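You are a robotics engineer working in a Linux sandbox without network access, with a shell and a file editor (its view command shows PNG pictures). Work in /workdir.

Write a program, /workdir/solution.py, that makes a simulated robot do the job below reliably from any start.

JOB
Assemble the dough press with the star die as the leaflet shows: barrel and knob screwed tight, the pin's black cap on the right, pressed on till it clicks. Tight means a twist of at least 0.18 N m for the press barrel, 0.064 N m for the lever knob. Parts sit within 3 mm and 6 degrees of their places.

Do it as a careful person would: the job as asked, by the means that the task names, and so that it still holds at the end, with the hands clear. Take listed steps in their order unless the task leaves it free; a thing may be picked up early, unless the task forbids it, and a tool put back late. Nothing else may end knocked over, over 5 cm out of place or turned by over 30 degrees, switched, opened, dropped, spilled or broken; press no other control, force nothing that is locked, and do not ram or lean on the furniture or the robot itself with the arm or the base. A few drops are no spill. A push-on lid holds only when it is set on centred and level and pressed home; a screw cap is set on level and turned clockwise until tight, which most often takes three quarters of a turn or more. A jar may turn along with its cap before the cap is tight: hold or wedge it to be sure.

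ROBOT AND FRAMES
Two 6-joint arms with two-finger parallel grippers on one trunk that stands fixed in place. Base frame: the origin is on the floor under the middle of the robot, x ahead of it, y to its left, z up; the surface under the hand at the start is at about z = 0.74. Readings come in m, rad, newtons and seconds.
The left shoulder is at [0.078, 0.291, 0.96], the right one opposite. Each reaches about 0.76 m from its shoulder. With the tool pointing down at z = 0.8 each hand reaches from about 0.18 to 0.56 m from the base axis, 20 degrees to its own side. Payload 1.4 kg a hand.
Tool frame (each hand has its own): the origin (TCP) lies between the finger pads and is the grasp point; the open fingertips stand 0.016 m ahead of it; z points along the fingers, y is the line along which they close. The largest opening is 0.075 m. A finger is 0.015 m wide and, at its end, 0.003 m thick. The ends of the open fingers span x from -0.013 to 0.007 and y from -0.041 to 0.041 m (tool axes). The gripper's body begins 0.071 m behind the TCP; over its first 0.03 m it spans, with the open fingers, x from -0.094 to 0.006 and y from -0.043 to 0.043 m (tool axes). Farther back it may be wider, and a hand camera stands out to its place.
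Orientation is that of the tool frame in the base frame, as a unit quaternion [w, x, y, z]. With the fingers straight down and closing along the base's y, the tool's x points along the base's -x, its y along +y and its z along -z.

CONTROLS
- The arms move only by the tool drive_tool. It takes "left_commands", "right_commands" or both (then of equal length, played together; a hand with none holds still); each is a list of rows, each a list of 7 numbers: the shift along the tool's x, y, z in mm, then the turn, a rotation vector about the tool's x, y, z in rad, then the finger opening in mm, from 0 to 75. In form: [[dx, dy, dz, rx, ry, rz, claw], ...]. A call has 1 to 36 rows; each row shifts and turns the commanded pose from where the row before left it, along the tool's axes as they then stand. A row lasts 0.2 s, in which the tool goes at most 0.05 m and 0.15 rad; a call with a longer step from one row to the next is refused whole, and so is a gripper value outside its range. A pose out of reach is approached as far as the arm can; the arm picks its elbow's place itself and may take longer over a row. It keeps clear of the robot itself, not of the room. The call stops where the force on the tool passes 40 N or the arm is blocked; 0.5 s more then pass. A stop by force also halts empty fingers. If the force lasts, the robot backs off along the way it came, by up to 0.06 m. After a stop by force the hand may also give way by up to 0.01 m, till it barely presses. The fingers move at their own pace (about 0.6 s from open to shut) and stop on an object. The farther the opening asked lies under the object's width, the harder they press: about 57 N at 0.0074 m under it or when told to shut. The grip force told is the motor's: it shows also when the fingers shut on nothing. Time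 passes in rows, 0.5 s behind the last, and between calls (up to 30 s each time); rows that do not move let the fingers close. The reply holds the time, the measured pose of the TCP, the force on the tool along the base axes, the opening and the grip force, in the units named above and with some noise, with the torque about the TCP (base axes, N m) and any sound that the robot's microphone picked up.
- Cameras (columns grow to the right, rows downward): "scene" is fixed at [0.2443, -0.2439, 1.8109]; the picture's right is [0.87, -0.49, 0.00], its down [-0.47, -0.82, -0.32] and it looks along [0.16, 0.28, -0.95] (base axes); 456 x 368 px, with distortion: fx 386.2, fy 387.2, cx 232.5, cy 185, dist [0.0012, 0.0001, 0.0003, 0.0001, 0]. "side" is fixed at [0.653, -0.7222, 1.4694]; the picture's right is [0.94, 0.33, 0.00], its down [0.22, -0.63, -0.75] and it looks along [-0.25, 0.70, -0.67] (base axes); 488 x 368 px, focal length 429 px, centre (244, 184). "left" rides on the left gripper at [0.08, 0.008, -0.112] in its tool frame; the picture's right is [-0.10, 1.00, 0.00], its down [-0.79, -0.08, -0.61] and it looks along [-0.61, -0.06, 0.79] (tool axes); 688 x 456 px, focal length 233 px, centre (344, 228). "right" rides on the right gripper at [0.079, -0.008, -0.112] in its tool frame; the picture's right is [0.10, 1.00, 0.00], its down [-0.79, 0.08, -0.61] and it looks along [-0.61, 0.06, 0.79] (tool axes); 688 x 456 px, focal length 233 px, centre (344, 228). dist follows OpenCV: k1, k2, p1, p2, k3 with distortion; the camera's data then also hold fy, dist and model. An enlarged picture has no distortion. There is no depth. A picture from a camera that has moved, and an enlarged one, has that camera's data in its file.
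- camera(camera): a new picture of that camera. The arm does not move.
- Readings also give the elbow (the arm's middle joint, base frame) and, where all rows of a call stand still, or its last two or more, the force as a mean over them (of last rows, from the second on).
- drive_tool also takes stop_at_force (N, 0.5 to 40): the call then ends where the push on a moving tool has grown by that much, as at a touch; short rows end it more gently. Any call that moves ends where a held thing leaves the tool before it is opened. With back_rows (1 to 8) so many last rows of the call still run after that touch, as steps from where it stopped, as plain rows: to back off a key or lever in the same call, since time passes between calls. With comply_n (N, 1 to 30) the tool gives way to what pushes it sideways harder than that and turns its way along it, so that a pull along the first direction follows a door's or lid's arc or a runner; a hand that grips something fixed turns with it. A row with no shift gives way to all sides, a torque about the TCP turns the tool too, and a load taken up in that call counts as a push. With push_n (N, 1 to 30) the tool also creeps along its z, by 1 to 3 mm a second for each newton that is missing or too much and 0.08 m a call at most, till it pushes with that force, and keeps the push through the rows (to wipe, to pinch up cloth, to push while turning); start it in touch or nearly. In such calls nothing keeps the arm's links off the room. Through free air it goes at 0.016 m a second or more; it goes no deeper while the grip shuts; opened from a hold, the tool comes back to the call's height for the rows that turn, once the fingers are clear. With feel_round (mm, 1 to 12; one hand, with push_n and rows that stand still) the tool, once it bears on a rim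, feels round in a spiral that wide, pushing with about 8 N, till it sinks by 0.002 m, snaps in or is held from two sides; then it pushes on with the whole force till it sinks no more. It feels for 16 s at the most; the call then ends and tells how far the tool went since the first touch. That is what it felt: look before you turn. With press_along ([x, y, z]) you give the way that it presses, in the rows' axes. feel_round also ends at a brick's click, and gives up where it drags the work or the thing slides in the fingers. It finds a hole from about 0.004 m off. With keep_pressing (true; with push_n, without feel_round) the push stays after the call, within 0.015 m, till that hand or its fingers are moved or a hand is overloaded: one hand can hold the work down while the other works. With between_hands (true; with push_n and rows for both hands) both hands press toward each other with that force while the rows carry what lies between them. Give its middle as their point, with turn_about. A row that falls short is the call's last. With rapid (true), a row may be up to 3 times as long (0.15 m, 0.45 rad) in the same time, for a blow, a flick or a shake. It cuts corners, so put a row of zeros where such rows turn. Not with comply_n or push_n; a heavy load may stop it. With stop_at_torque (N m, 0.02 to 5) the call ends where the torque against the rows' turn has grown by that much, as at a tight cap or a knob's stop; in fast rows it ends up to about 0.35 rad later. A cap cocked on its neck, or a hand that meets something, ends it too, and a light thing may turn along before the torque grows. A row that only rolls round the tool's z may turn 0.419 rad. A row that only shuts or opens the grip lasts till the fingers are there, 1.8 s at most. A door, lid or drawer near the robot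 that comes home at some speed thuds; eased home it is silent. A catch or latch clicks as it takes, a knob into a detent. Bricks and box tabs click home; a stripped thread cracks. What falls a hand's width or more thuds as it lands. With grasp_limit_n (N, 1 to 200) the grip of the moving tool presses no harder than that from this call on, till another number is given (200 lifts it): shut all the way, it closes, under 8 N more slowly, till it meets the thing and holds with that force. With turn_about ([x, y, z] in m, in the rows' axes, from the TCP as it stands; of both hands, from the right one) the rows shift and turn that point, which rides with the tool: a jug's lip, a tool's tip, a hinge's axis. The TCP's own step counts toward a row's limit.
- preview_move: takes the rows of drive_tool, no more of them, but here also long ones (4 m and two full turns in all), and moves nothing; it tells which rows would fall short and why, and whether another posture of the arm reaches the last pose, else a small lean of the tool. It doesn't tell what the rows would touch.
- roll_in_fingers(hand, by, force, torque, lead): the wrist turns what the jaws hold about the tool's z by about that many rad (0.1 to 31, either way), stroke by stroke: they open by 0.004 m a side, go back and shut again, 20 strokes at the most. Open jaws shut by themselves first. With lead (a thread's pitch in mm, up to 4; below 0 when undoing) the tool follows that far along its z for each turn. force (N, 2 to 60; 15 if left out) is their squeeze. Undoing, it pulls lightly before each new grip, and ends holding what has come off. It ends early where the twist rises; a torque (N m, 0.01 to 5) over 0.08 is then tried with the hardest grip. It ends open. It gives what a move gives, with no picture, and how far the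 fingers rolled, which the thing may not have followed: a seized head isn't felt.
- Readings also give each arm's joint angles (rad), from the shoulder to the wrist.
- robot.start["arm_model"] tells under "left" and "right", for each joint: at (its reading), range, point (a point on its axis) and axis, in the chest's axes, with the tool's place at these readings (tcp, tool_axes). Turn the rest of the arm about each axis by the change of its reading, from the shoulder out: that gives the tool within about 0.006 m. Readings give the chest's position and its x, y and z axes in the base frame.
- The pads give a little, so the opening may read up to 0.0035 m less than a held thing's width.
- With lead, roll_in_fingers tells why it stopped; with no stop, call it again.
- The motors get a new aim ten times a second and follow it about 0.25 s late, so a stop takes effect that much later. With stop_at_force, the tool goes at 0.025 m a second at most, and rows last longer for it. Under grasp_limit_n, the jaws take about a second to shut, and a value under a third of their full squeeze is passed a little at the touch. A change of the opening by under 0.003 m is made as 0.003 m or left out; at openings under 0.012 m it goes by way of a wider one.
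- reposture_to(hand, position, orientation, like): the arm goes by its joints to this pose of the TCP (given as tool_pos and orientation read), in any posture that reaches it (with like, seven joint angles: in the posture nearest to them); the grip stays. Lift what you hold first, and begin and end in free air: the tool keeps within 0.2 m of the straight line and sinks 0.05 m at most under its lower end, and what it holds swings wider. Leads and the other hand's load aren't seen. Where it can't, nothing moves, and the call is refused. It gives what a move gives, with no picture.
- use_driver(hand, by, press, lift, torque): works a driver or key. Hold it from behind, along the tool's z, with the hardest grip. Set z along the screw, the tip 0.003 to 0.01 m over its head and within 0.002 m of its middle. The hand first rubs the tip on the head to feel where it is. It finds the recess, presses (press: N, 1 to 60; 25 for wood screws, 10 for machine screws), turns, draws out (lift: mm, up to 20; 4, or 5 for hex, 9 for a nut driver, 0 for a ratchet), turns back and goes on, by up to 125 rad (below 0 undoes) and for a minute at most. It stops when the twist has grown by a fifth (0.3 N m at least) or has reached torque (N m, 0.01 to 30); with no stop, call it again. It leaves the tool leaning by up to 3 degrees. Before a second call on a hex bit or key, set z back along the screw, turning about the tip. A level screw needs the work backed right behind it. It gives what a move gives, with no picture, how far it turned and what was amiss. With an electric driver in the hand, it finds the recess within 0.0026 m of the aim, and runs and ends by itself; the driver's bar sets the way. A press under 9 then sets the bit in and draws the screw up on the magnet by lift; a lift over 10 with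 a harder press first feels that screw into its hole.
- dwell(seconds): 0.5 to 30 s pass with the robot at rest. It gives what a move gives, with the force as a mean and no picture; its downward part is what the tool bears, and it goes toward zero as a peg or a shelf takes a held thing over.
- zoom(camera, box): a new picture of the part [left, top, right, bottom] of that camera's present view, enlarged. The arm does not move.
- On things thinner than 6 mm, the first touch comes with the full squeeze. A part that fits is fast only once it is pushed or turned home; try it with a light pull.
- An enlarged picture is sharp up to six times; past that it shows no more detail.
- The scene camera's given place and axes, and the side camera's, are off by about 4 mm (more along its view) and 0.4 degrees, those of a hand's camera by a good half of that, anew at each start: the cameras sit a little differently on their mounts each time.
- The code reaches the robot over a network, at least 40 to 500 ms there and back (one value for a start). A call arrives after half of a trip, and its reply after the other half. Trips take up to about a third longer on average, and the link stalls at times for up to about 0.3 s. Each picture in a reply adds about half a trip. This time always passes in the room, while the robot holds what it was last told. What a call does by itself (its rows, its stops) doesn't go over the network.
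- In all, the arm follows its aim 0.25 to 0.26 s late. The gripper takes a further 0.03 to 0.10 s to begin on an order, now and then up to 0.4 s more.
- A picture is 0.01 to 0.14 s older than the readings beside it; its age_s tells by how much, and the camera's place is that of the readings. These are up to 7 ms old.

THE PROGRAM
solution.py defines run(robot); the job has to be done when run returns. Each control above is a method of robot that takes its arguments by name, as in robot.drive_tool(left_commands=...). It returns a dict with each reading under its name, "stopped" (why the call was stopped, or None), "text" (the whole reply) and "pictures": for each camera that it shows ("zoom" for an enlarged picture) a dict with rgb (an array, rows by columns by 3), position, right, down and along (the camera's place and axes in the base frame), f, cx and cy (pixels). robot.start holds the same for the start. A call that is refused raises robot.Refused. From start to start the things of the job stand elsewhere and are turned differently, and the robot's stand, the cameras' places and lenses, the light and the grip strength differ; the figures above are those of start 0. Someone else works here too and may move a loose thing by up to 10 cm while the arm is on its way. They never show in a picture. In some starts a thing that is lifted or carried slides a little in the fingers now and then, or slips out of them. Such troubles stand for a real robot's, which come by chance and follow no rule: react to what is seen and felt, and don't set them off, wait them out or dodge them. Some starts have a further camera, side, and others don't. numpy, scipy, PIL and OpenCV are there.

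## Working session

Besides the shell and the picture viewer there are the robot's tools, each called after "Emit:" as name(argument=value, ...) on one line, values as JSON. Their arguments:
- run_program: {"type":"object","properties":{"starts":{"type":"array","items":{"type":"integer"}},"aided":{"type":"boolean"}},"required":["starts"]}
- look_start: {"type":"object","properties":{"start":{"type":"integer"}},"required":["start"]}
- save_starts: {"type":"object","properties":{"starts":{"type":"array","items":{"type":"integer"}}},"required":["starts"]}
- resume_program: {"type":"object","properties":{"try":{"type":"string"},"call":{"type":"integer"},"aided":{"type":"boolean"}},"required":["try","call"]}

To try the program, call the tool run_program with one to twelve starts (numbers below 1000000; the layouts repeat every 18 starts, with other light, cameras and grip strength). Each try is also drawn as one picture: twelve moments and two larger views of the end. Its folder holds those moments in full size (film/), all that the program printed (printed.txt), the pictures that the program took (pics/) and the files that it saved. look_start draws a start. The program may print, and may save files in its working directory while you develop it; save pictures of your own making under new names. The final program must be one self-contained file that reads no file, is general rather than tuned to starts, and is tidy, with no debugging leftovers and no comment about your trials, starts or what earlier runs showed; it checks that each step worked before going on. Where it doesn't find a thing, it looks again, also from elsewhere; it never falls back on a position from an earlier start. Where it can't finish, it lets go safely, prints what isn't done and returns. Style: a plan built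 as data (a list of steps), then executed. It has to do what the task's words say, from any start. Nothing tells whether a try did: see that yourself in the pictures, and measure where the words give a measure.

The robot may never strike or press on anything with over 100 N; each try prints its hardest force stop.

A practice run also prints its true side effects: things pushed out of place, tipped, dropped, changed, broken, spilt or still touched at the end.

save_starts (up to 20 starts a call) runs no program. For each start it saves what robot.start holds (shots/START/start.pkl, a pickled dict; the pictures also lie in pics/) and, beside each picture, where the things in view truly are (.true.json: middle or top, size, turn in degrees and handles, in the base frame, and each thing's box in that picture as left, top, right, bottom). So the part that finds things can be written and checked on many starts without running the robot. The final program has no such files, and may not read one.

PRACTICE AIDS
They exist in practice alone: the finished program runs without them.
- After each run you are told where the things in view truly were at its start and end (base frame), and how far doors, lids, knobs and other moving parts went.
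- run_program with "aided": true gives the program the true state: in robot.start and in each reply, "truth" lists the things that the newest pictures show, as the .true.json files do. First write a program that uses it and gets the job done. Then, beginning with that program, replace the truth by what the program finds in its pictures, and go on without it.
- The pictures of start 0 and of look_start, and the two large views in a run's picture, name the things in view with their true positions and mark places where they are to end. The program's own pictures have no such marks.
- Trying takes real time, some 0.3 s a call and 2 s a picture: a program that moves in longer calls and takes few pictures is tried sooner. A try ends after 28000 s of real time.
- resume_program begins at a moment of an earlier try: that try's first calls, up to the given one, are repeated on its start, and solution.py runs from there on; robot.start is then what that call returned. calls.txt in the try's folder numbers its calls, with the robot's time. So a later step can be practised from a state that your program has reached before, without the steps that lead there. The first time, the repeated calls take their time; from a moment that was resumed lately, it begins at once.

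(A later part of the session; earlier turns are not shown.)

```bash
cd /workdir; cat src/l_steps.py src/m_plan.py | head -330
```

```text
# ---------------------------------------------------------------- fitting parts

def standoff(arm, seat):
    """How far the held part still stands back from a seat along its axis."""
    return carry(invert(seat) @ arm.tool, arm.tip)[2]


def slide(cell, arm, target, pace=2.0):
    """Takes the held part straight toward a pose, in or near touch."""
    cell.glide(arm, tool_for(arm, target), pace, arm.tip, free=False)
    cell.calibration.doubt_stand(0.7)


def wiggle(cell, arm, target, radius=3.0):
    """Presses the held part toward a pose while its foot is urged round in a circle."""
    angles = np.linspace(0, 3 * np.pi, 16)
    sizes = radius * np.minimum(np.sin(angles / 3) * 3, 1)
    tools = [tool_for(arm, target @ shift(r * np.cos(a), r * np.sin(a))) for r, a in zip(sizes, angles)]
    cell.move(arm, arm.joints_for(np.array(tools)))
    cell.calibration.doubt_stand(0.7)


SEARCH = [(0, 0), (0, 0)] + [(r * np.cos(a), r * np.sin(a)) for r, a in zip([1.6] * 4 + [2.8] * 6, np.arange(10) * 2.4)]


def line_up(cell, arm, seat, x, y, clear):
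    """Brings the held part's foot just before a mouth that lies clear mm back from its seat. Returns the seat as seen."""
    found = align(cell, arm, seat @ shift(x, y, clear + 6)) @ seat
    cell.settle(arm, tool_for(arm, found @ shift(x, y, clear + 3)), 1.3, arm.tip)
    return found


def enter(cell, arm, seat, clear, depth=7.0):
    """Leads the held part's foot into a mouth, seeking it if need be. Returns the seat as seen."""
    for x, y in SEARCH:
        found = line_up(cell, arm, seat, x, y, clear)
        for _ in range(2):
            slide(cell, arm, found @ shift(x, y, clear - depth))
            if standoff(arm, found) < clear - depth / 2:
                return found @ shift(x / 2, y / 2)
        cell.glide(arm, tool_for(arm, found @ shift(z=clear + 6)), about=arm.tip)
    raise Trouble(f"the {arm.part} does not go in")


def bottom(cell, arm, seat, beyond=3.0):
    """Slides the held part on toward a place beyond its seat; False if it sticks well before."""
    for _ in range(4):
        before = standoff(arm, seat)
        slide(cell, arm, seat @ shift(z=-beyond), 3.0 if before > 15 else 2.0)
        if standoff(arm, seat) + beyond < 4 or before - standoff(arm, seat) < 0.7:
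            break
    return standoff(arm, seat) + beyond < 8


def mount(cell, arm, at):
    """Leaves the held part on the stand."""
    cell.mounted[arm.part] = at
    let_go(cell, arm, HANDLING[arm.part].slack)


def look_from(cell, place, way):
    """Takes an idle hand to a fresh spot from which it sees a place on the stand from about one way; returns its arm."""
    target, views = carry(cell.stand, place), []
    for arm in cell.arms.values():
        tools = viewpoints(cell, arm, target, (70, 110, 150))[0] if not arm.part and not arm.engaged else []
        for tool in tools:
            sight, now = ((at @ arm.mount)[:3, 3] - target for at in (tool, arm.tool))
            stale = angle_between(sight, now) < 12 * DEG
            views.append((angle_between(sight, cell.stand[:3, :3] @ way) + np.linalg.norm(sight) / 500 + stale, arm, tool))
    if not views:
        raise Trouble("no way to look at the press")
    _, arm, tool = views[np.argmin([view[0] for view in views] + 0.1 * cell.troubles * cell.random.random(len(views)))]
    cell.travel(arm, tool)
    return arm


SEEN_FROM = {"dish": (0.6, -1, 0.7), "die": (0.3, -1, 1.2), "barrel": (0.5, -1, 1), "piston": (0.5, -1, 1),
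             "lever": (-1, -0.5, 1), "pin": (-0.5, -1, 1.2), "cap": (0.5, -1, 1.2), "knob": (-1, -0.5, 0.6)}


def inspect(cell, name, arm=None, fits=lambda off: True, way=None):
    """Looks how a part sits, first with this arm as it stands. Returns the arm, and the part's pose relative to its seat.

    One that does not fit counts as loose again, and one that is not seen as lost.
    """
    expected, seen = cell.mounted[name], False
    for looser in (0, 0, 4)[arm is None:]:
        arm = arm or look_from(cell, Body(SHAPES[name], expected).corners().mean(0), way or SEEN_FROM[name])
        cell.mounted[name] = expected
        seen = cell.see_mounted(arm, name, cell.see_stand(arm), looser=looser)
        off = invert(SEATS[name]) @ cell.mounted[name]
        if seen and fits(off):
            return arm, off
        arm = None
    at = cell.mounted.pop(name)
    if seen:
        cell.loose[name] = cell.stand @ at
    raise Trouble(f"the {name} does not sit right")


def within(across, low, high, tilt=4.0):
    """A test for a part's pose relative to its seat."""
    return lambda off: np.hypot(*off[:2, 3]) < across and low < off[2, 3] < high and angle_between(off[:3, 2], EZ) < tilt * DEG


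def drop_in(cell, name, clear, depth=7.0, hover=20.0, rest=0.0, beyond=3.0):
    """Sets a round part into or onto the mouth that is clear mm above where it comes to rest."""
    arm, seat = None, SEATS[name] @ shift(z=rest)
    if name not in cell.mounted:
        arm = fetch(cell, name, seat, (clear + hover) * EZ)
        found = enter(cell, arm, seat, clear, depth)
        if not bottom(cell, arm, found, beyond):
            wiggle(cell, arm, found @ shift(z=max(standoff(arm, found) - 8, -beyond)), 2.0)
            if not bottom(cell, arm, found, beyond):
                raise Trouble(f"the {name} sticks on its way in")
        mount(cell, arm, seat)
    inspect(cell, name, arm, within(2.5, rest - 3.5, rest + (2.2 if rest == 0 else 3.5)))


def nudge(cell, name, face, beyond):
    """Pushes a part home along the stand's y, with the fingertips on its face and their aim some mm beyond."""
    start, end = shift(y=min((cell.mounted[name] - SEATS[name])[1, 3], 0)) @ SEATS[name] @ face, SEATS[name] @ face
    arm, relative = best_stance(cell, f"push the {name}", "nudge", end, (start - end)[:3, 3] - 9 * EY, 0, without=[name])
    arm.claw = arm.opening = 0.0
    approach(cell, arm, cell.stand @ shift(0, -14, 20) @ start @ relative)
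    stand = cell.see_stand(arm)
    cell.settle(arm, stand @ shift(y=-8) @ start @ relative)
    cell.mounted[name] = SEATS[name]
    cell.glide(arm, stand @ shift(y=-6) @ end @ relative, 5, free=False)
    for _ in range(2):
        cell.glide(arm, stand @ shift(y=beyond) @ end @ relative, 2, free=False)
    cell.calibration.doubt_stand(1.5)
    arm.exit = (stand @ shift(0, -35, 20) @ end @ relative)[:3, 3]
    withdraw(cell, arm)
    return arm


def slide_dish(cell):
    arm, start = None, shift(0, -68, BASE_TOP)
    if "dish" not in cell.mounted:
        arm = fetch(cell, "dish", start, 35 * EZ)
        bottom(cell, arm, align(cell, arm, shift(z=7) @ start) @ start, 1.5)
        mount(cell, arm, start)
    for least in (0.3, -0.5, -1.0, -1.8):
        if inspect(cell, "dish", arm, lambda off: abs(off[0, 3]) < 7 and within(90, -3, 3)(off))[1][1, 3] > least:
            return
        arm = nudge(cell, "dish", shift(y=-27), 5.5)
    raise Trouble("the dish does not reach its stop")


def lies_in_slot(off):
    return within(12, -3, 3)(off) and off[1, 1] > 0.99 and abs(carry(off, 72 * EY)[2]) < 2


def lay_lever(cell):
    """Lowers the lever into the slot and slides it against the slot's end, where the holes line up."""
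    arm, short = None, SEATS["lever"] @ shift(y=-4)
    if "lever" not in cell.mounted:
        arm = fetch(cell, "lever", short, 45 * EZ)
        slide(cell, arm, enter(cell, arm, short, 25, 9) @ shift(z=8), 3)
        found = cell.see_stand(arm) @ short
        check_load(cell, arm)
        slide(cell, arm, found @ shift(z=0.5))
        for _ in range(2):
            slide(cell, arm, found @ shift(y=8))
        mount(cell, arm, SEATS["lever"])
    for least in (np.inf if "lever" in cell.doubted else -0.4, -0.4, -1.0, -1.5):
        if inspect(cell, "lever", arm, lies_in_slot)[1][1, 3] > least:
            return
        arm = nudge(cell, "lever", shift(y=-84), 4.0)
    raise Trouble("the lever does not reach the end of the slot")


def straining(arm, posture, force, about=(0, 0, 0)):
    """Aims that lead softly to where the arm, held at a posture, exerts a force."""
    strain = arm.strain(posture, force, about)
    return np.linspace(arm.aim, posture + strain + arm.lag.at(np.sign(strain) * (np.abs(strain) > 0.004) * 0.7), 4)[1:]


BESIDE_POST = np.array([45.0, 0, 25])


def post_stance(cell):
    return best_stance(cell, "hold the post", "post", UPRIGHT, BESIDE_POST, HANDLING["post"].wide, hand="right")


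def hold_post(cell):
    """The right hand takes the post from the right and leans on it."""
    arm, relative = post_stance(cell)
    arm.claw = arm.opening = HANDLING["post"].wide
    approach(cell, arm, cell.stand @ shift(*BESIDE_POST) @ relative)
    stand = cell.see_stand(arm)
    close_on(cell, arm, "post", relative, lambda: stand)
    cell.drive({arm: straining(arm, arm.joints, -8 * EZ)})
    cell.calibration.doubt_stand(2)
    return arm


def advance_pin(cell, arm):
    """Pushes the pin through the post and the lever step by step, till the fingertips are at the post."""
    seat, stalls = SEATS["pin"], 0
    found, best = line_up(cell, arm, seat, 0, 0, PIN_SHAFT), PIN_SHAFT
    while stalls < (len(SEARCH) if best > PIN_SHAFT - 6 else 4):
        x, y = SEARCH[stalls]
        before = standoff(arm, found)
        target = found @ shift(x, y, max(before - 11, 1))
        slide(cell, arm, target)
        if before - standoff(arm, found) < 5 and before > 12:
            wiggle(cell, arm, found @ shift(z=standoff(arm, found) - 7))
        found = cell.see_stand(arm) @ seat
        check_load(cell, arm, may_be_hidden=standoff(arm, found) < 30)
        now = standoff(arm, found)
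        if now < 6.5 or 0 < before - now < 1 and now < 11:
            return now
        if now < best - 2.5:
            best, stalls = now, 0
        elif before - now < 3:
            stalls += 1
            cell.glide(arm, tool_for(arm, found @ shift(*SEARCH[stalls % len(SEARCH)], now + 5)), about=arm.tip, free=False)
    cell.doubted.add("lever")
    raise Trouble("the pin does not go through")


def insert_pin(cell):
    arm = None
    if "pin" not in cell.mounted:
        if cell.holder("pin") is not cell.arms["right"]:
            post_stance(cell)
        arm = fetch(cell, "pin", shift(-3) @ SEATS["pin"], -66 * EX, hand="left")
        helper = hold_post(cell)
        mount_at = SEATS["pin"] @ shift(z=advance_pin(cell, arm))
        arm.exit = arm.tool[:3, 3] - 26 * cell.stand[:3, 0]
        mount(cell, arm, mount_at)
        let_go(cell, helper, helper.opening)
    seat_pin(cell, arm, 10.0)


FINGER_EDGE = np.array([5.5, 0, 16])


def lean_on_pin(cell, arm, tool):
    for _ in range(2):
        cell.glide(arm, tool, 2, FINGER_EDGE, free=False)
    cell.relax(arm)
    cell.calibration.doubt_stand(1.5)


def touch_pin(cell):
    """The left fingertips push the pin's head against the post and stay on it. Returns the arm."""
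    seat = SEATS["pin"]
    out = max((invert(seat) @ cell.mounted["pin"])[2, 3], 0)
    arm, relative = best_stance(cell, "press on the pin", "press", seat, -(22 + out) * EX, 0, without=["pin"], hand="left")
    arm.claw = arm.opening = 0.0
    approach(cell, arm, cell.stand @ shift(-22 - out) @ seat @ relative)
    found = cell.see_stand(arm) @ seat
    cell.settle(arm, found @ shift(z=out + 6) @ relative, about=FINGER_EDGE)
    lean_on_pin(cell, arm, found @ shift(z=-2.5) @ relative)
    cell.mounted["pin"] = seat
    return arm


def seat_pin(cell, arm=None, bearable=1.5):
    """Pushes the pin on until its head is near enough to the post."""
    for _ in range(3):
        arm, off = inspect(cell, "pin", arm, within(4, -3, 42, 8))
        if off[2, 3] < bearable:
            return
        arm = touch_pin(cell)
        withdraw(cell, arm)
    raise Trouble("the pin's head stands off")


def start_cap(cell, right, left):
    """Slides the cap over the pin's tip. Where it misses, the pin and the left fingertips give way before it."""
    clear, touching = PIN_SHAFT - 2 * POST_HALF, left.tool
    for x, y in SEARCH:
        found = line_up(cell, right, SEATS["cap"], x, y, clear)
        slide(cell, right, found @ shift(x, y, 2))
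        if standoff(right, found) + carry(touching - left.tool, FINGER_EDGE) @ found[:3, 2] < 7:
            slide(cell, right, found @ shift(z=-1))
            cell.relax(right)
            return
        cell.glide(right, tool_for(right, found @ shift(z=clear + 6)), about=right.tip, free=False)
        lean_on_pin(cell, left, shift(*found[:3, 2]) @ touching)
    raise Trouble("the cap does not go onto the pin")


def squeeze(cell, left, right, tip):
    """Both hands press toward each other along the pin, harder and harder, till it clicks or one of them slides off."""
    axis, presses = cell.stand[:3, 0], [(left, left.joints, FINGER_EDGE, 1), (right, right.joints, tip, -1)]
    for force in (3, 6, 9, 12, 15, 18, 21, 23):
        stopped = cell.drive({arm: straining(arm, posture, sign * force * axis, about) for arm, posture, about, sign in presses})
        drifts = [carry(tool_at(arm.hand, arm.joints) - tool_at(arm.hand, posture), about) for arm, posture, about, _ in presses]
        if heard_click(cell) or stopped or np.linalg.norm(np.cross(drifts, axis), axis=1).max() > 7:
            break
    cell.drive({arm: np.linspace(arm.aim, posture + arm.lag.at(0), 7)[1:] for arm, posture, _, _ in presses})
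    cell.calibration.doubt_stand(2)


def press_cap(cell):
    """The right hand presses the cap onto the pin, against the left one on its head."""
    seat, slack, cell.heard = SEATS["cap"], HANDLING["cap"].slack, ""
    if "cap" in cell.mounted:
        right, relative = best_stance(cell, "take the cap", "cap", shift(3) @ seat, 28 * EX, slack, without=["cap"], hand="right")
        right.claw = right.opening = slack
        approach(cell, right, cell.stand @ shift(31) @ seat @ relative)
        left = touch_pin(cell)
        found = cell.see_stand(right) @ shift(3) @ seat
        close_on(cell, right, "cap", relative, lambda: found)
        tip = invert(relative)[:3, 3]
    else:
        right = fetch(cell, "cap", shift(3) @ seat, 28 * EX, hand="right")
        left = touch_pin(cell)
        start_cap(cell, right, left)
        tip, cell.mounted["cap"], right.opening = right.tip, seat, slack
        right.part, right.load = None, None
    squeeze(cell, left, right, tip)
    for arm in (right, left):
        withdraw(cell, arm)
    if not heard_click(cell):
        inspect(cell, "cap", right, within(3, -3, 12, 10))
        raise Trouble("the cap did not click")


def heard_click(cell):
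    return any(word in line for line in cell.heard.splitlines() if "heard" in line for word in ("snap", "click"))
```

```bash
cd /workdir; cat src/l_steps.py src/m_plan.py | tail -n +331
```

```text
# ---------------------------------------------------------------- screwing

class Thread:
    """How a part is screwed on: the squeeze and the push (N), the twist that counts as tight (N m) and the most strokes."""

    def __init__(self, squeeze, push, twist, strokes):
        self.squeeze, self.push, self.twist, self.strokes = squeeze, push, twist, strokes


# The turn in one row: while a part is still high on its thread, when it is nearly down, and once it has become stiff.
BRISK, STEADY, SLOW = 0.11, 0.07, 0.035
THREADS = {"barrel": Thread(25, 8, 0.27, 16), "knob": Thread(20, 4, 0.15, 34)}


def stroke_plan(cell, name):
    """The arm, its tool pose relative to a part and the angle of the longest easy clockwise stroke."""
    handling, at, best = HANDLING[name], cell.stand @ shift(*cell.mounted[name][:3, 3]), (0, None)
    tools = at @ ROLLS[None] @ handling.holds[:, None]
    for arm in (arm for arm in cell.arms.values() if not arm.part):
        marks = rate_stances(cell, arm, tools, 12 * EZ, handling.slack, [name])
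        marks *= 1 - 0.05 * min(cell.troubles, 4) * cell.random.random((len(marks), 1))
        starts = rate_stances(cell, arm, tools, HOVER * EZ, handling.slack, [name]) * sight_of_stand(cell, arm, tools)
        for count in range(4, 12):
            runs = np.min([starts] + [np.roll(marks, -i, 1) for i in range(count)], 0)
            runs = np.where(runs > 0, runs + 0.05 * count - 2 * handling.dislike[:, None], 0)
            hold, first = np.unravel_index(runs.argmax(), runs.shape)
            if runs.max() > best[0]:
                best = runs.max(), (arm, invert(at) @ tools[hold, first], (count - 1) * 15 * DEG)
    return best[1]


def arc(arm, at, relative, start, end, step):
    """Postures that take the tool round an upright axis, clockwise for growing angles."""
    angles = np.linspace(start, end, int(abs(end - start) / step) + 2)[1:]
    return arm.joints_for(at @ turns(EZ, -angles) @ relative)


def stroke(cell, arm, at, span, thread, step=STEADY):
    """Turns the gripped part about the upright axis of a pose and presses it down.

    Returns the angle turned, and whether the twist has risen to the tight one.
    """
    relative, about, stiff = invert(at) @ arm.tool, carry(invert(arm.tool), at[:3, 3]), False
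    marks = np.linspace(0, span, 2 if step == BRISK else 4)
    for start, end in zip(marks, marks[1:]):
        path = arc(arm, at, relative, start, end, step)
        aims = arm.lead(path)[0] + [arm.strain(joints, -thread.push * EZ, about) for joints in np.r_[[arm.joints], path]]
        if start == 0:
            cell.drive({arm: np.linspace(arm.aim, aims[0], 4)[1:]})
            easy = arm.torque[2]
        stopped = cell.drive({arm: aims[1:]}, stop_at_torque=thread.twist)
        if stopped and "torque" not in stopped:
            raise Trouble(f"the {arm.hand} arm was stopped: {stopped}")
        stiff = bool(stopped) or arm.torque[2] - easy > thread.twist + 0.05
        if stiff:
            break
    cell.relax(arm)
    cell.calibration.doubt_stand(2.5)
    return -yaw_of(invert(at) @ arm.tool @ invert(relative)), stiff


def seat_of(cell, name):
    """Where a part belongs in the stand's frame; the knob follows the lever, which has some play."""
    return shift(*carry(cell.mounted["lever"], STUD)) if name == "knob" else SEATS[name]


def see_threaded(cell, arm, name):
    """The pose of a part on its thread as this hand sees it, and its height over its seat."""
    view = cell.look(arm, [Body(SHAPES[part], cell.stand @ at) for part, at in [("stand", UPRIGHT), *cell.mounted.items()]])
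    stand, height = cell.see_stand(arm, view), (cell.mounted[name] - seat_of(cell, name))[2, 3]
    if name == "knob":
        cell.see_mounted(arm, "lever", stand, view)
    seat = seat_of(cell, name)
    cell.mounted[name] = seat @ shift(z=height)
    if not (height > 3 and cell.see_mounted(arm, name, stand, view) or cell.see_mounted(arm, name, stand)):
        withdraw(cell, arm)
        inspect(cell, name, None, within(9, -5, 16, 8))
        raise Trouble(f"the {name} is not seen between the fingers")
    return stand @ shift(*cell.mounted[name][:3, 3]), (cell.mounted[name] - seat)[2, 3]


def screw_tight(cell, name):
    """Turns a part stroke by stroke till it is down and stiff, and a fresh stroke meets the tight twist at once."""
    thread, at = THREADS[name], cell.stand @ shift(*cell.mounted[name][:3, 3])
    arm, relative, span = planned(f"turn the {name}", lambda: stroke_plan(cell, name))
    arm.claw = arm.opening = HANDLING[name].slack
    approach(cell, arm, backed(at @ relative, HOVER * EZ))
    stiff = False
    for _ in range(thread.strokes):
        at, height = see_threaded(cell, arm, name)
        if np.linalg.norm((at @ relative - arm.tool)[:3, 3]) > 1.5:
            straddle(cell, arm, at @ relative)
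        cell.set_claw(arm, 0.0, grasp_limit_n=thread.squeeze)
        if not holds_width(arm, HANDLING[name].widths).any():
            raise Trouble(f"the fingers missed the {name}")
        step = SLOW if stiff else STEADY if height < 2.3 else BRISK
        angle, stiff = stroke(cell, arm, at, span, thread, step)
        arm.exit = arm.tool[:3, 3] + 30 * EZ
        if stiff and step == SLOW and angle < 20 * DEG and height < 2.5:
            withdraw(cell, arm)
            return
        cell.set_claw(arm, arm.opening)
        cell.move(arm, arc(arm, at, relative, angle, 0, 0.12), free=True)
    raise Trouble(f"the {name} does not get tight")


def start_knob(cell):
    """Sets the knob on the stud and gives it a first turn before letting go, so that it cannot topple."""
    arm = None
    if "knob" not in cell.mounted:
        arm = fetch(cell, "knob", seat_of(cell, "knob") @ shift(z=4), 30 * EZ, sweep=8)
        align(cell, arm, seat_of(cell, "knob") @ shift(z=22))
        cell.see_mounted(arm, "lever", cell.see_stand(arm))
        seat = seat_of(cell, "knob")
        bottom(cell, arm, enter(cell, arm, seat @ shift(z=4), 6.7, 4))
        cell.relax(arm)
        stroke(cell, arm, pose(None, carry(arm.tool, arm.tip)), 120 * DEG, THREADS["knob"])
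        arm.exit = arm.tool[:3, 3] + 30 * EZ
        mount(cell, arm, seat @ shift(z=7))
    inspect(cell, "knob", arm, within(9, -4, 12, 6))


def centre_lever(cell):
    """Swings the lever by its knob to the middle of its play."""
    for bearable in (1.1, 1.4, 1.7, 2.2):
        if abs(carry(inspect(cell, "lever", way=(0, -0.6, 1))[1], STUD)[0]) < bearable:
            return
        handling, cell.mounted["knob"] = HANDLING["knob"], seat_of(cell, "knob")
        arm, relative = best_stance(cell, "take the knob", "knob", cell.mounted["knob"], 25 * EZ, handling.slack, without=["knob"])
        arm.claw = arm.opening = handling.slack
        approach(cell, arm, cell.stand @ shift(z=25) @ cell.mounted["knob"] @ relative)
        close_on(cell, arm, "knob", relative, lambda: see_threaded(cell, arm, "knob")[0], 15.0)
        for _ in range(5):
            x, y, _ = cell.mounted["knob"][:3, 3] - PIVOT
            if abs(x) < 0.7:
                break
            hinge = cell.stand @ shift(*PIVOT)
            cell.glide(arm, hinge @ turn(EZ, (x + np.sign(x)) / y) @ invert(hinge) @ arm.tool, 2, free=False)
            cell.calibration.doubt_stand(1.5)
            see_threaded(cell, arm, "knob")
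        let_go(cell, arm, handling.slack)
    raise Trouble("the lever does not stay in the middle")


# ---------------------------------------------------------------- the plan

def clear_hands(cell):
    for arm in cell.arms.values():
        cell.rest(arm, PARKED)


def find_parts(cell):
    if not all(map(cell.knows, RESTS)):
        Scan(cell).update()
    if not all(map(cell.knows, SEATS)):
        survey(cell, ["stand", *SEATS])


# What each step does, the part that it fits, and how.
PLAN = [
    ("find the stand", None, survey, dict(wanted=["stand"])),
    ("measure the hands against the stand", None, calibrate, {}),
    ("find the parts", None, find_parts, {}),
    ("set the stand where both hands reach it", None, place_stand, {}),
    ("slide the dish under the shelf", "dish", slide_dish, {}),
    ("lay the star die on the neck", "die", drop_in, dict(name="die", clear=8, depth=6.5, hover=23)),
    ("set the barrel on the neck", "barrel", drop_in, dict(name="barrel", clear=12.2, rest=6.8)),
    ("screw the barrel tight", "barrel", screw_tight, dict(name="barrel")),
    ("put the piston in the barrel", "piston", drop_in, dict(name="piston", clear=51, depth=8, hover=18, beyond=-2)),
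    ("lay the lever in the slot", "lever", lay_lever, {}),
    ("push the pin in from the left", "pin", insert_pin, {}),
    ("press the cap on from the right till it clicks", "cap", press_cap, {}),
    ("set the knob on the stud", "knob", start_knob, {}),
    ("screw the knob tight", "knob", screw_tight, dict(name="knob")),
    ("centre the lever", "lever", centre_lever, {}),
    ("push the pin's head home", "pin", seat_pin, {}),
    ("see that the dish is still at its stop", "dish", slide_dish, {}),
    ("take the hands clear", None, clear_hands, {}),
]
TRIES = 7


def get_free(cell):
    """Takes both hands out of the work; a part that is still in the fingers stays there."""
    for arm in cell.arms.values():
        if arm.part and not holds_width(arm, HANDLING[arm.part].widths[arm.hold]):
            arm.part, arm.load = None, None
        try:
            cell.relax(arm)
            withdraw(cell, arm)
        except Trouble as trouble:
            print(f"while withdrawing: {trouble}")


def give_up(cell):
    for cell.troubles in range(3):
        try:
            get_free(cell)
            empty_hands(cell)
            return clear_hands(cell)
        except Exception as trouble:
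            print(f"while letting go: {trouble}")


def recover(cell, trouble):
    get_free(cell)
    survey(cell, ["stand"])
    if isinstance(trouble, NoWay):
        make_room(cell, trouble.plan)
        return
    if cell.troubles in (2, 4):
        empty_hands(cell)
    if cell.mounted and cell.troubles % 2:
        place_stand(cell, bearable=5.0)


def undone(cell, step):
    """The steps before this one whose part has come off again or is in doubt."""
    return [i for i, (_, part, _, _) in enumerate(PLAN[:step]) if part and (part not in cell.mounted or part in cell.doubted)]


def run(robot):
    cell, troubles, todo, setback = Cell(robot), [0] * len(PLAN), list(range(len(PLAN))), None
    while todo and troubles[todo[0]] < TRIES:
        cell.troubles = troubles[todo[0]]
        try:
            if setback:
                recover(cell, setback)
                todo = sorted({*undone(cell, todo[0]), *todo})
            words, part, action, options = PLAN[todo[0]]
            action(cell, **options)
            print(f"done: {words}")
            cell.doubted.discard(part)
            todo, setback = todo[1:], None
        except Exception as trouble:  # Be it a Trouble, a refused call or a fault in the reckoning, the step is tried anew.
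            print(f"trouble with '{PLAN[todo[0]][0]}': {trouble}")
            troubles[todo[0]] += 1
            todo, setback = sorted({*undone(cell, todo[0]), *todo}), trouble
    if todo:
        give_up(cell)
        print("not done: " + "; ".join(PLAN[i][0] for i in todo))
```

```bash
cd /workdir; grep -n "#" solution.py | cut -c1-170; grep -n -i "start [0-9]\|trial\|debug\|truth\|aided\|TODO" solution.py; grep -n "print(" solution.py; sed -n 1,14p solution.py
```

```text
36:# ---------------------------------------------------------------- poses
119:# ---------------------------------------------------------------- arm kinematics
171:# ---------------------------------------------------------------- shapes
344:# ---------------------------------------------------------------- the parts and the hand
346:# The stand's frame lies under the middle of its base, with y toward the post and x to the leaflet's right.
353:# Each loose part has its frame under the middle of its foot, with z along its axis.
396:# How the things rest when they are laid out, in the order in which they are sought, and how they may after a fall.
403:STUBBY = ("cap", "knob")  # Their outline hardly tells which way they lie.
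420:# Where each part ends, in the stand's frame.
432:# How far each part may be off its seat once it is in: shifts (mm) and turns (degrees) in its own frame.
438:# Sections of a finger: z, its x from and to, and its thickness at these two edges.
482:# The robot's own plate and pole with the margin that it keeps from them, and the wall with its door on the left.
488:# ---------------------------------------------------------------- pictures
490:# Each paint as log(red / green), log(blue / green) and log brightness, all relative to the table top.
621:        # The gleam along a steel shaft mimics its sides, whereas the rims of its end can be trusted.
746:# ---------------------------------------------------------------- where the hands truly are
825:# ---------------------------------------------------------------- the arms
971:# ---------------------------------------------------------------- moving and looking
973:# The postures in which an arm is out of the other one's way, and out of the scene camera's sight of the table.
1022:    # ------------------------------------------------------------ moves
1163:    # ------------------------------------------------------------ looks
1283:        else:  # It may have swung far about the line on which the fingers close.
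1293:# ---------------------------------------------------------------- finding things
1526:            with suppress(Trouble):  # Another lookout may serve.
1590:# ---------------------------------------------------------------- how the parts are held
1652:# How the parts are let go on the table, the surest way first. Those that lean then drop into the nearest rest.
1824:# ---------------------------------------------------------------- taking parts and putting them down
1837:        if before < arm.gap < arm.opening - 3:  # They are wedged in something, which they would take along.
1920:    if np.linalg.norm(rotvec(invert(haul.end) @ tool)) > 20 * DEG:  # The part has turned farther than the hand has room to.
1926:    with suppress(Trouble):  # One that has rolled off is sought again when it is needed.
1992:# ---------------------------------------------------------------- measuring the hands, and setting the stand right
2234:# ---------------------------------------------------------------- fitting parts
2562:# ---------------------------------------------------------------- screwing
2571:# The turn in one row: while a part is still high on its thread, when it is nearly down, and once it has become stiff.
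2706:# ---------------------------------------------------------------- the plan
2720:# What each step does, the part that it fits, and how.
2796:        except Exception as trouble:  # Be it a Trouble, a refused call or a fault in the reckoning, the step is tried anew.
2784:    cell, troubles, todo, setback = Cell(robot), [0] * len(PLAN), list(range(len(PLAN))), None
2785:    while todo and troubles[todo[0]] < TRIES:
2786:        cell.troubles = troubles[todo[0]]
2790:                todo = sorted({*undone(cell, todo[0]), *todo})
2791:            words, part, action, options = PLAN[todo[0]]
2795:            todo, setback = todo[1:], None
2797:            print(f"trouble with '{PLAN[todo[0]][0]}': {trouble}")
2798:            troubles[todo[0]] += 1
2799:            todo, setback = sorted({*undone(cell, todo[0]), *todo}), trouble
2800:    if todo:
2802:        print("not done: " + "; ".join(PLAN[i][0] for i in todo))
2753:            print(f"while withdrawing: {trouble}")
2763:            print(f"while letting go: {trouble}")
2793:            print(f"done: {words}")
2797:            print(f"trouble with '{PLAN[todo[0]][0]}': {trouble}")
2802:        print("not done: " + "; ".join(PLAN[i][0] for i in todo))
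"""Assembles the dough press. Lengths are in millimetres, angles in radians, poses are 4x4 matrices."""
import itertools
from contextlib import suppress

import cv2
import numpy as np
from scipy.ndimage import maximum_filter1d, median_filter, minimum_filter1d
from scipy.spatial import ConvexHull
from scipy.spatial.distance import cdist
from scipy.spatial.transform import Rotation

TABLE_Z = 740.0
EX, EY, EZ = np.eye(3)
DEG = np.pi / 180
```

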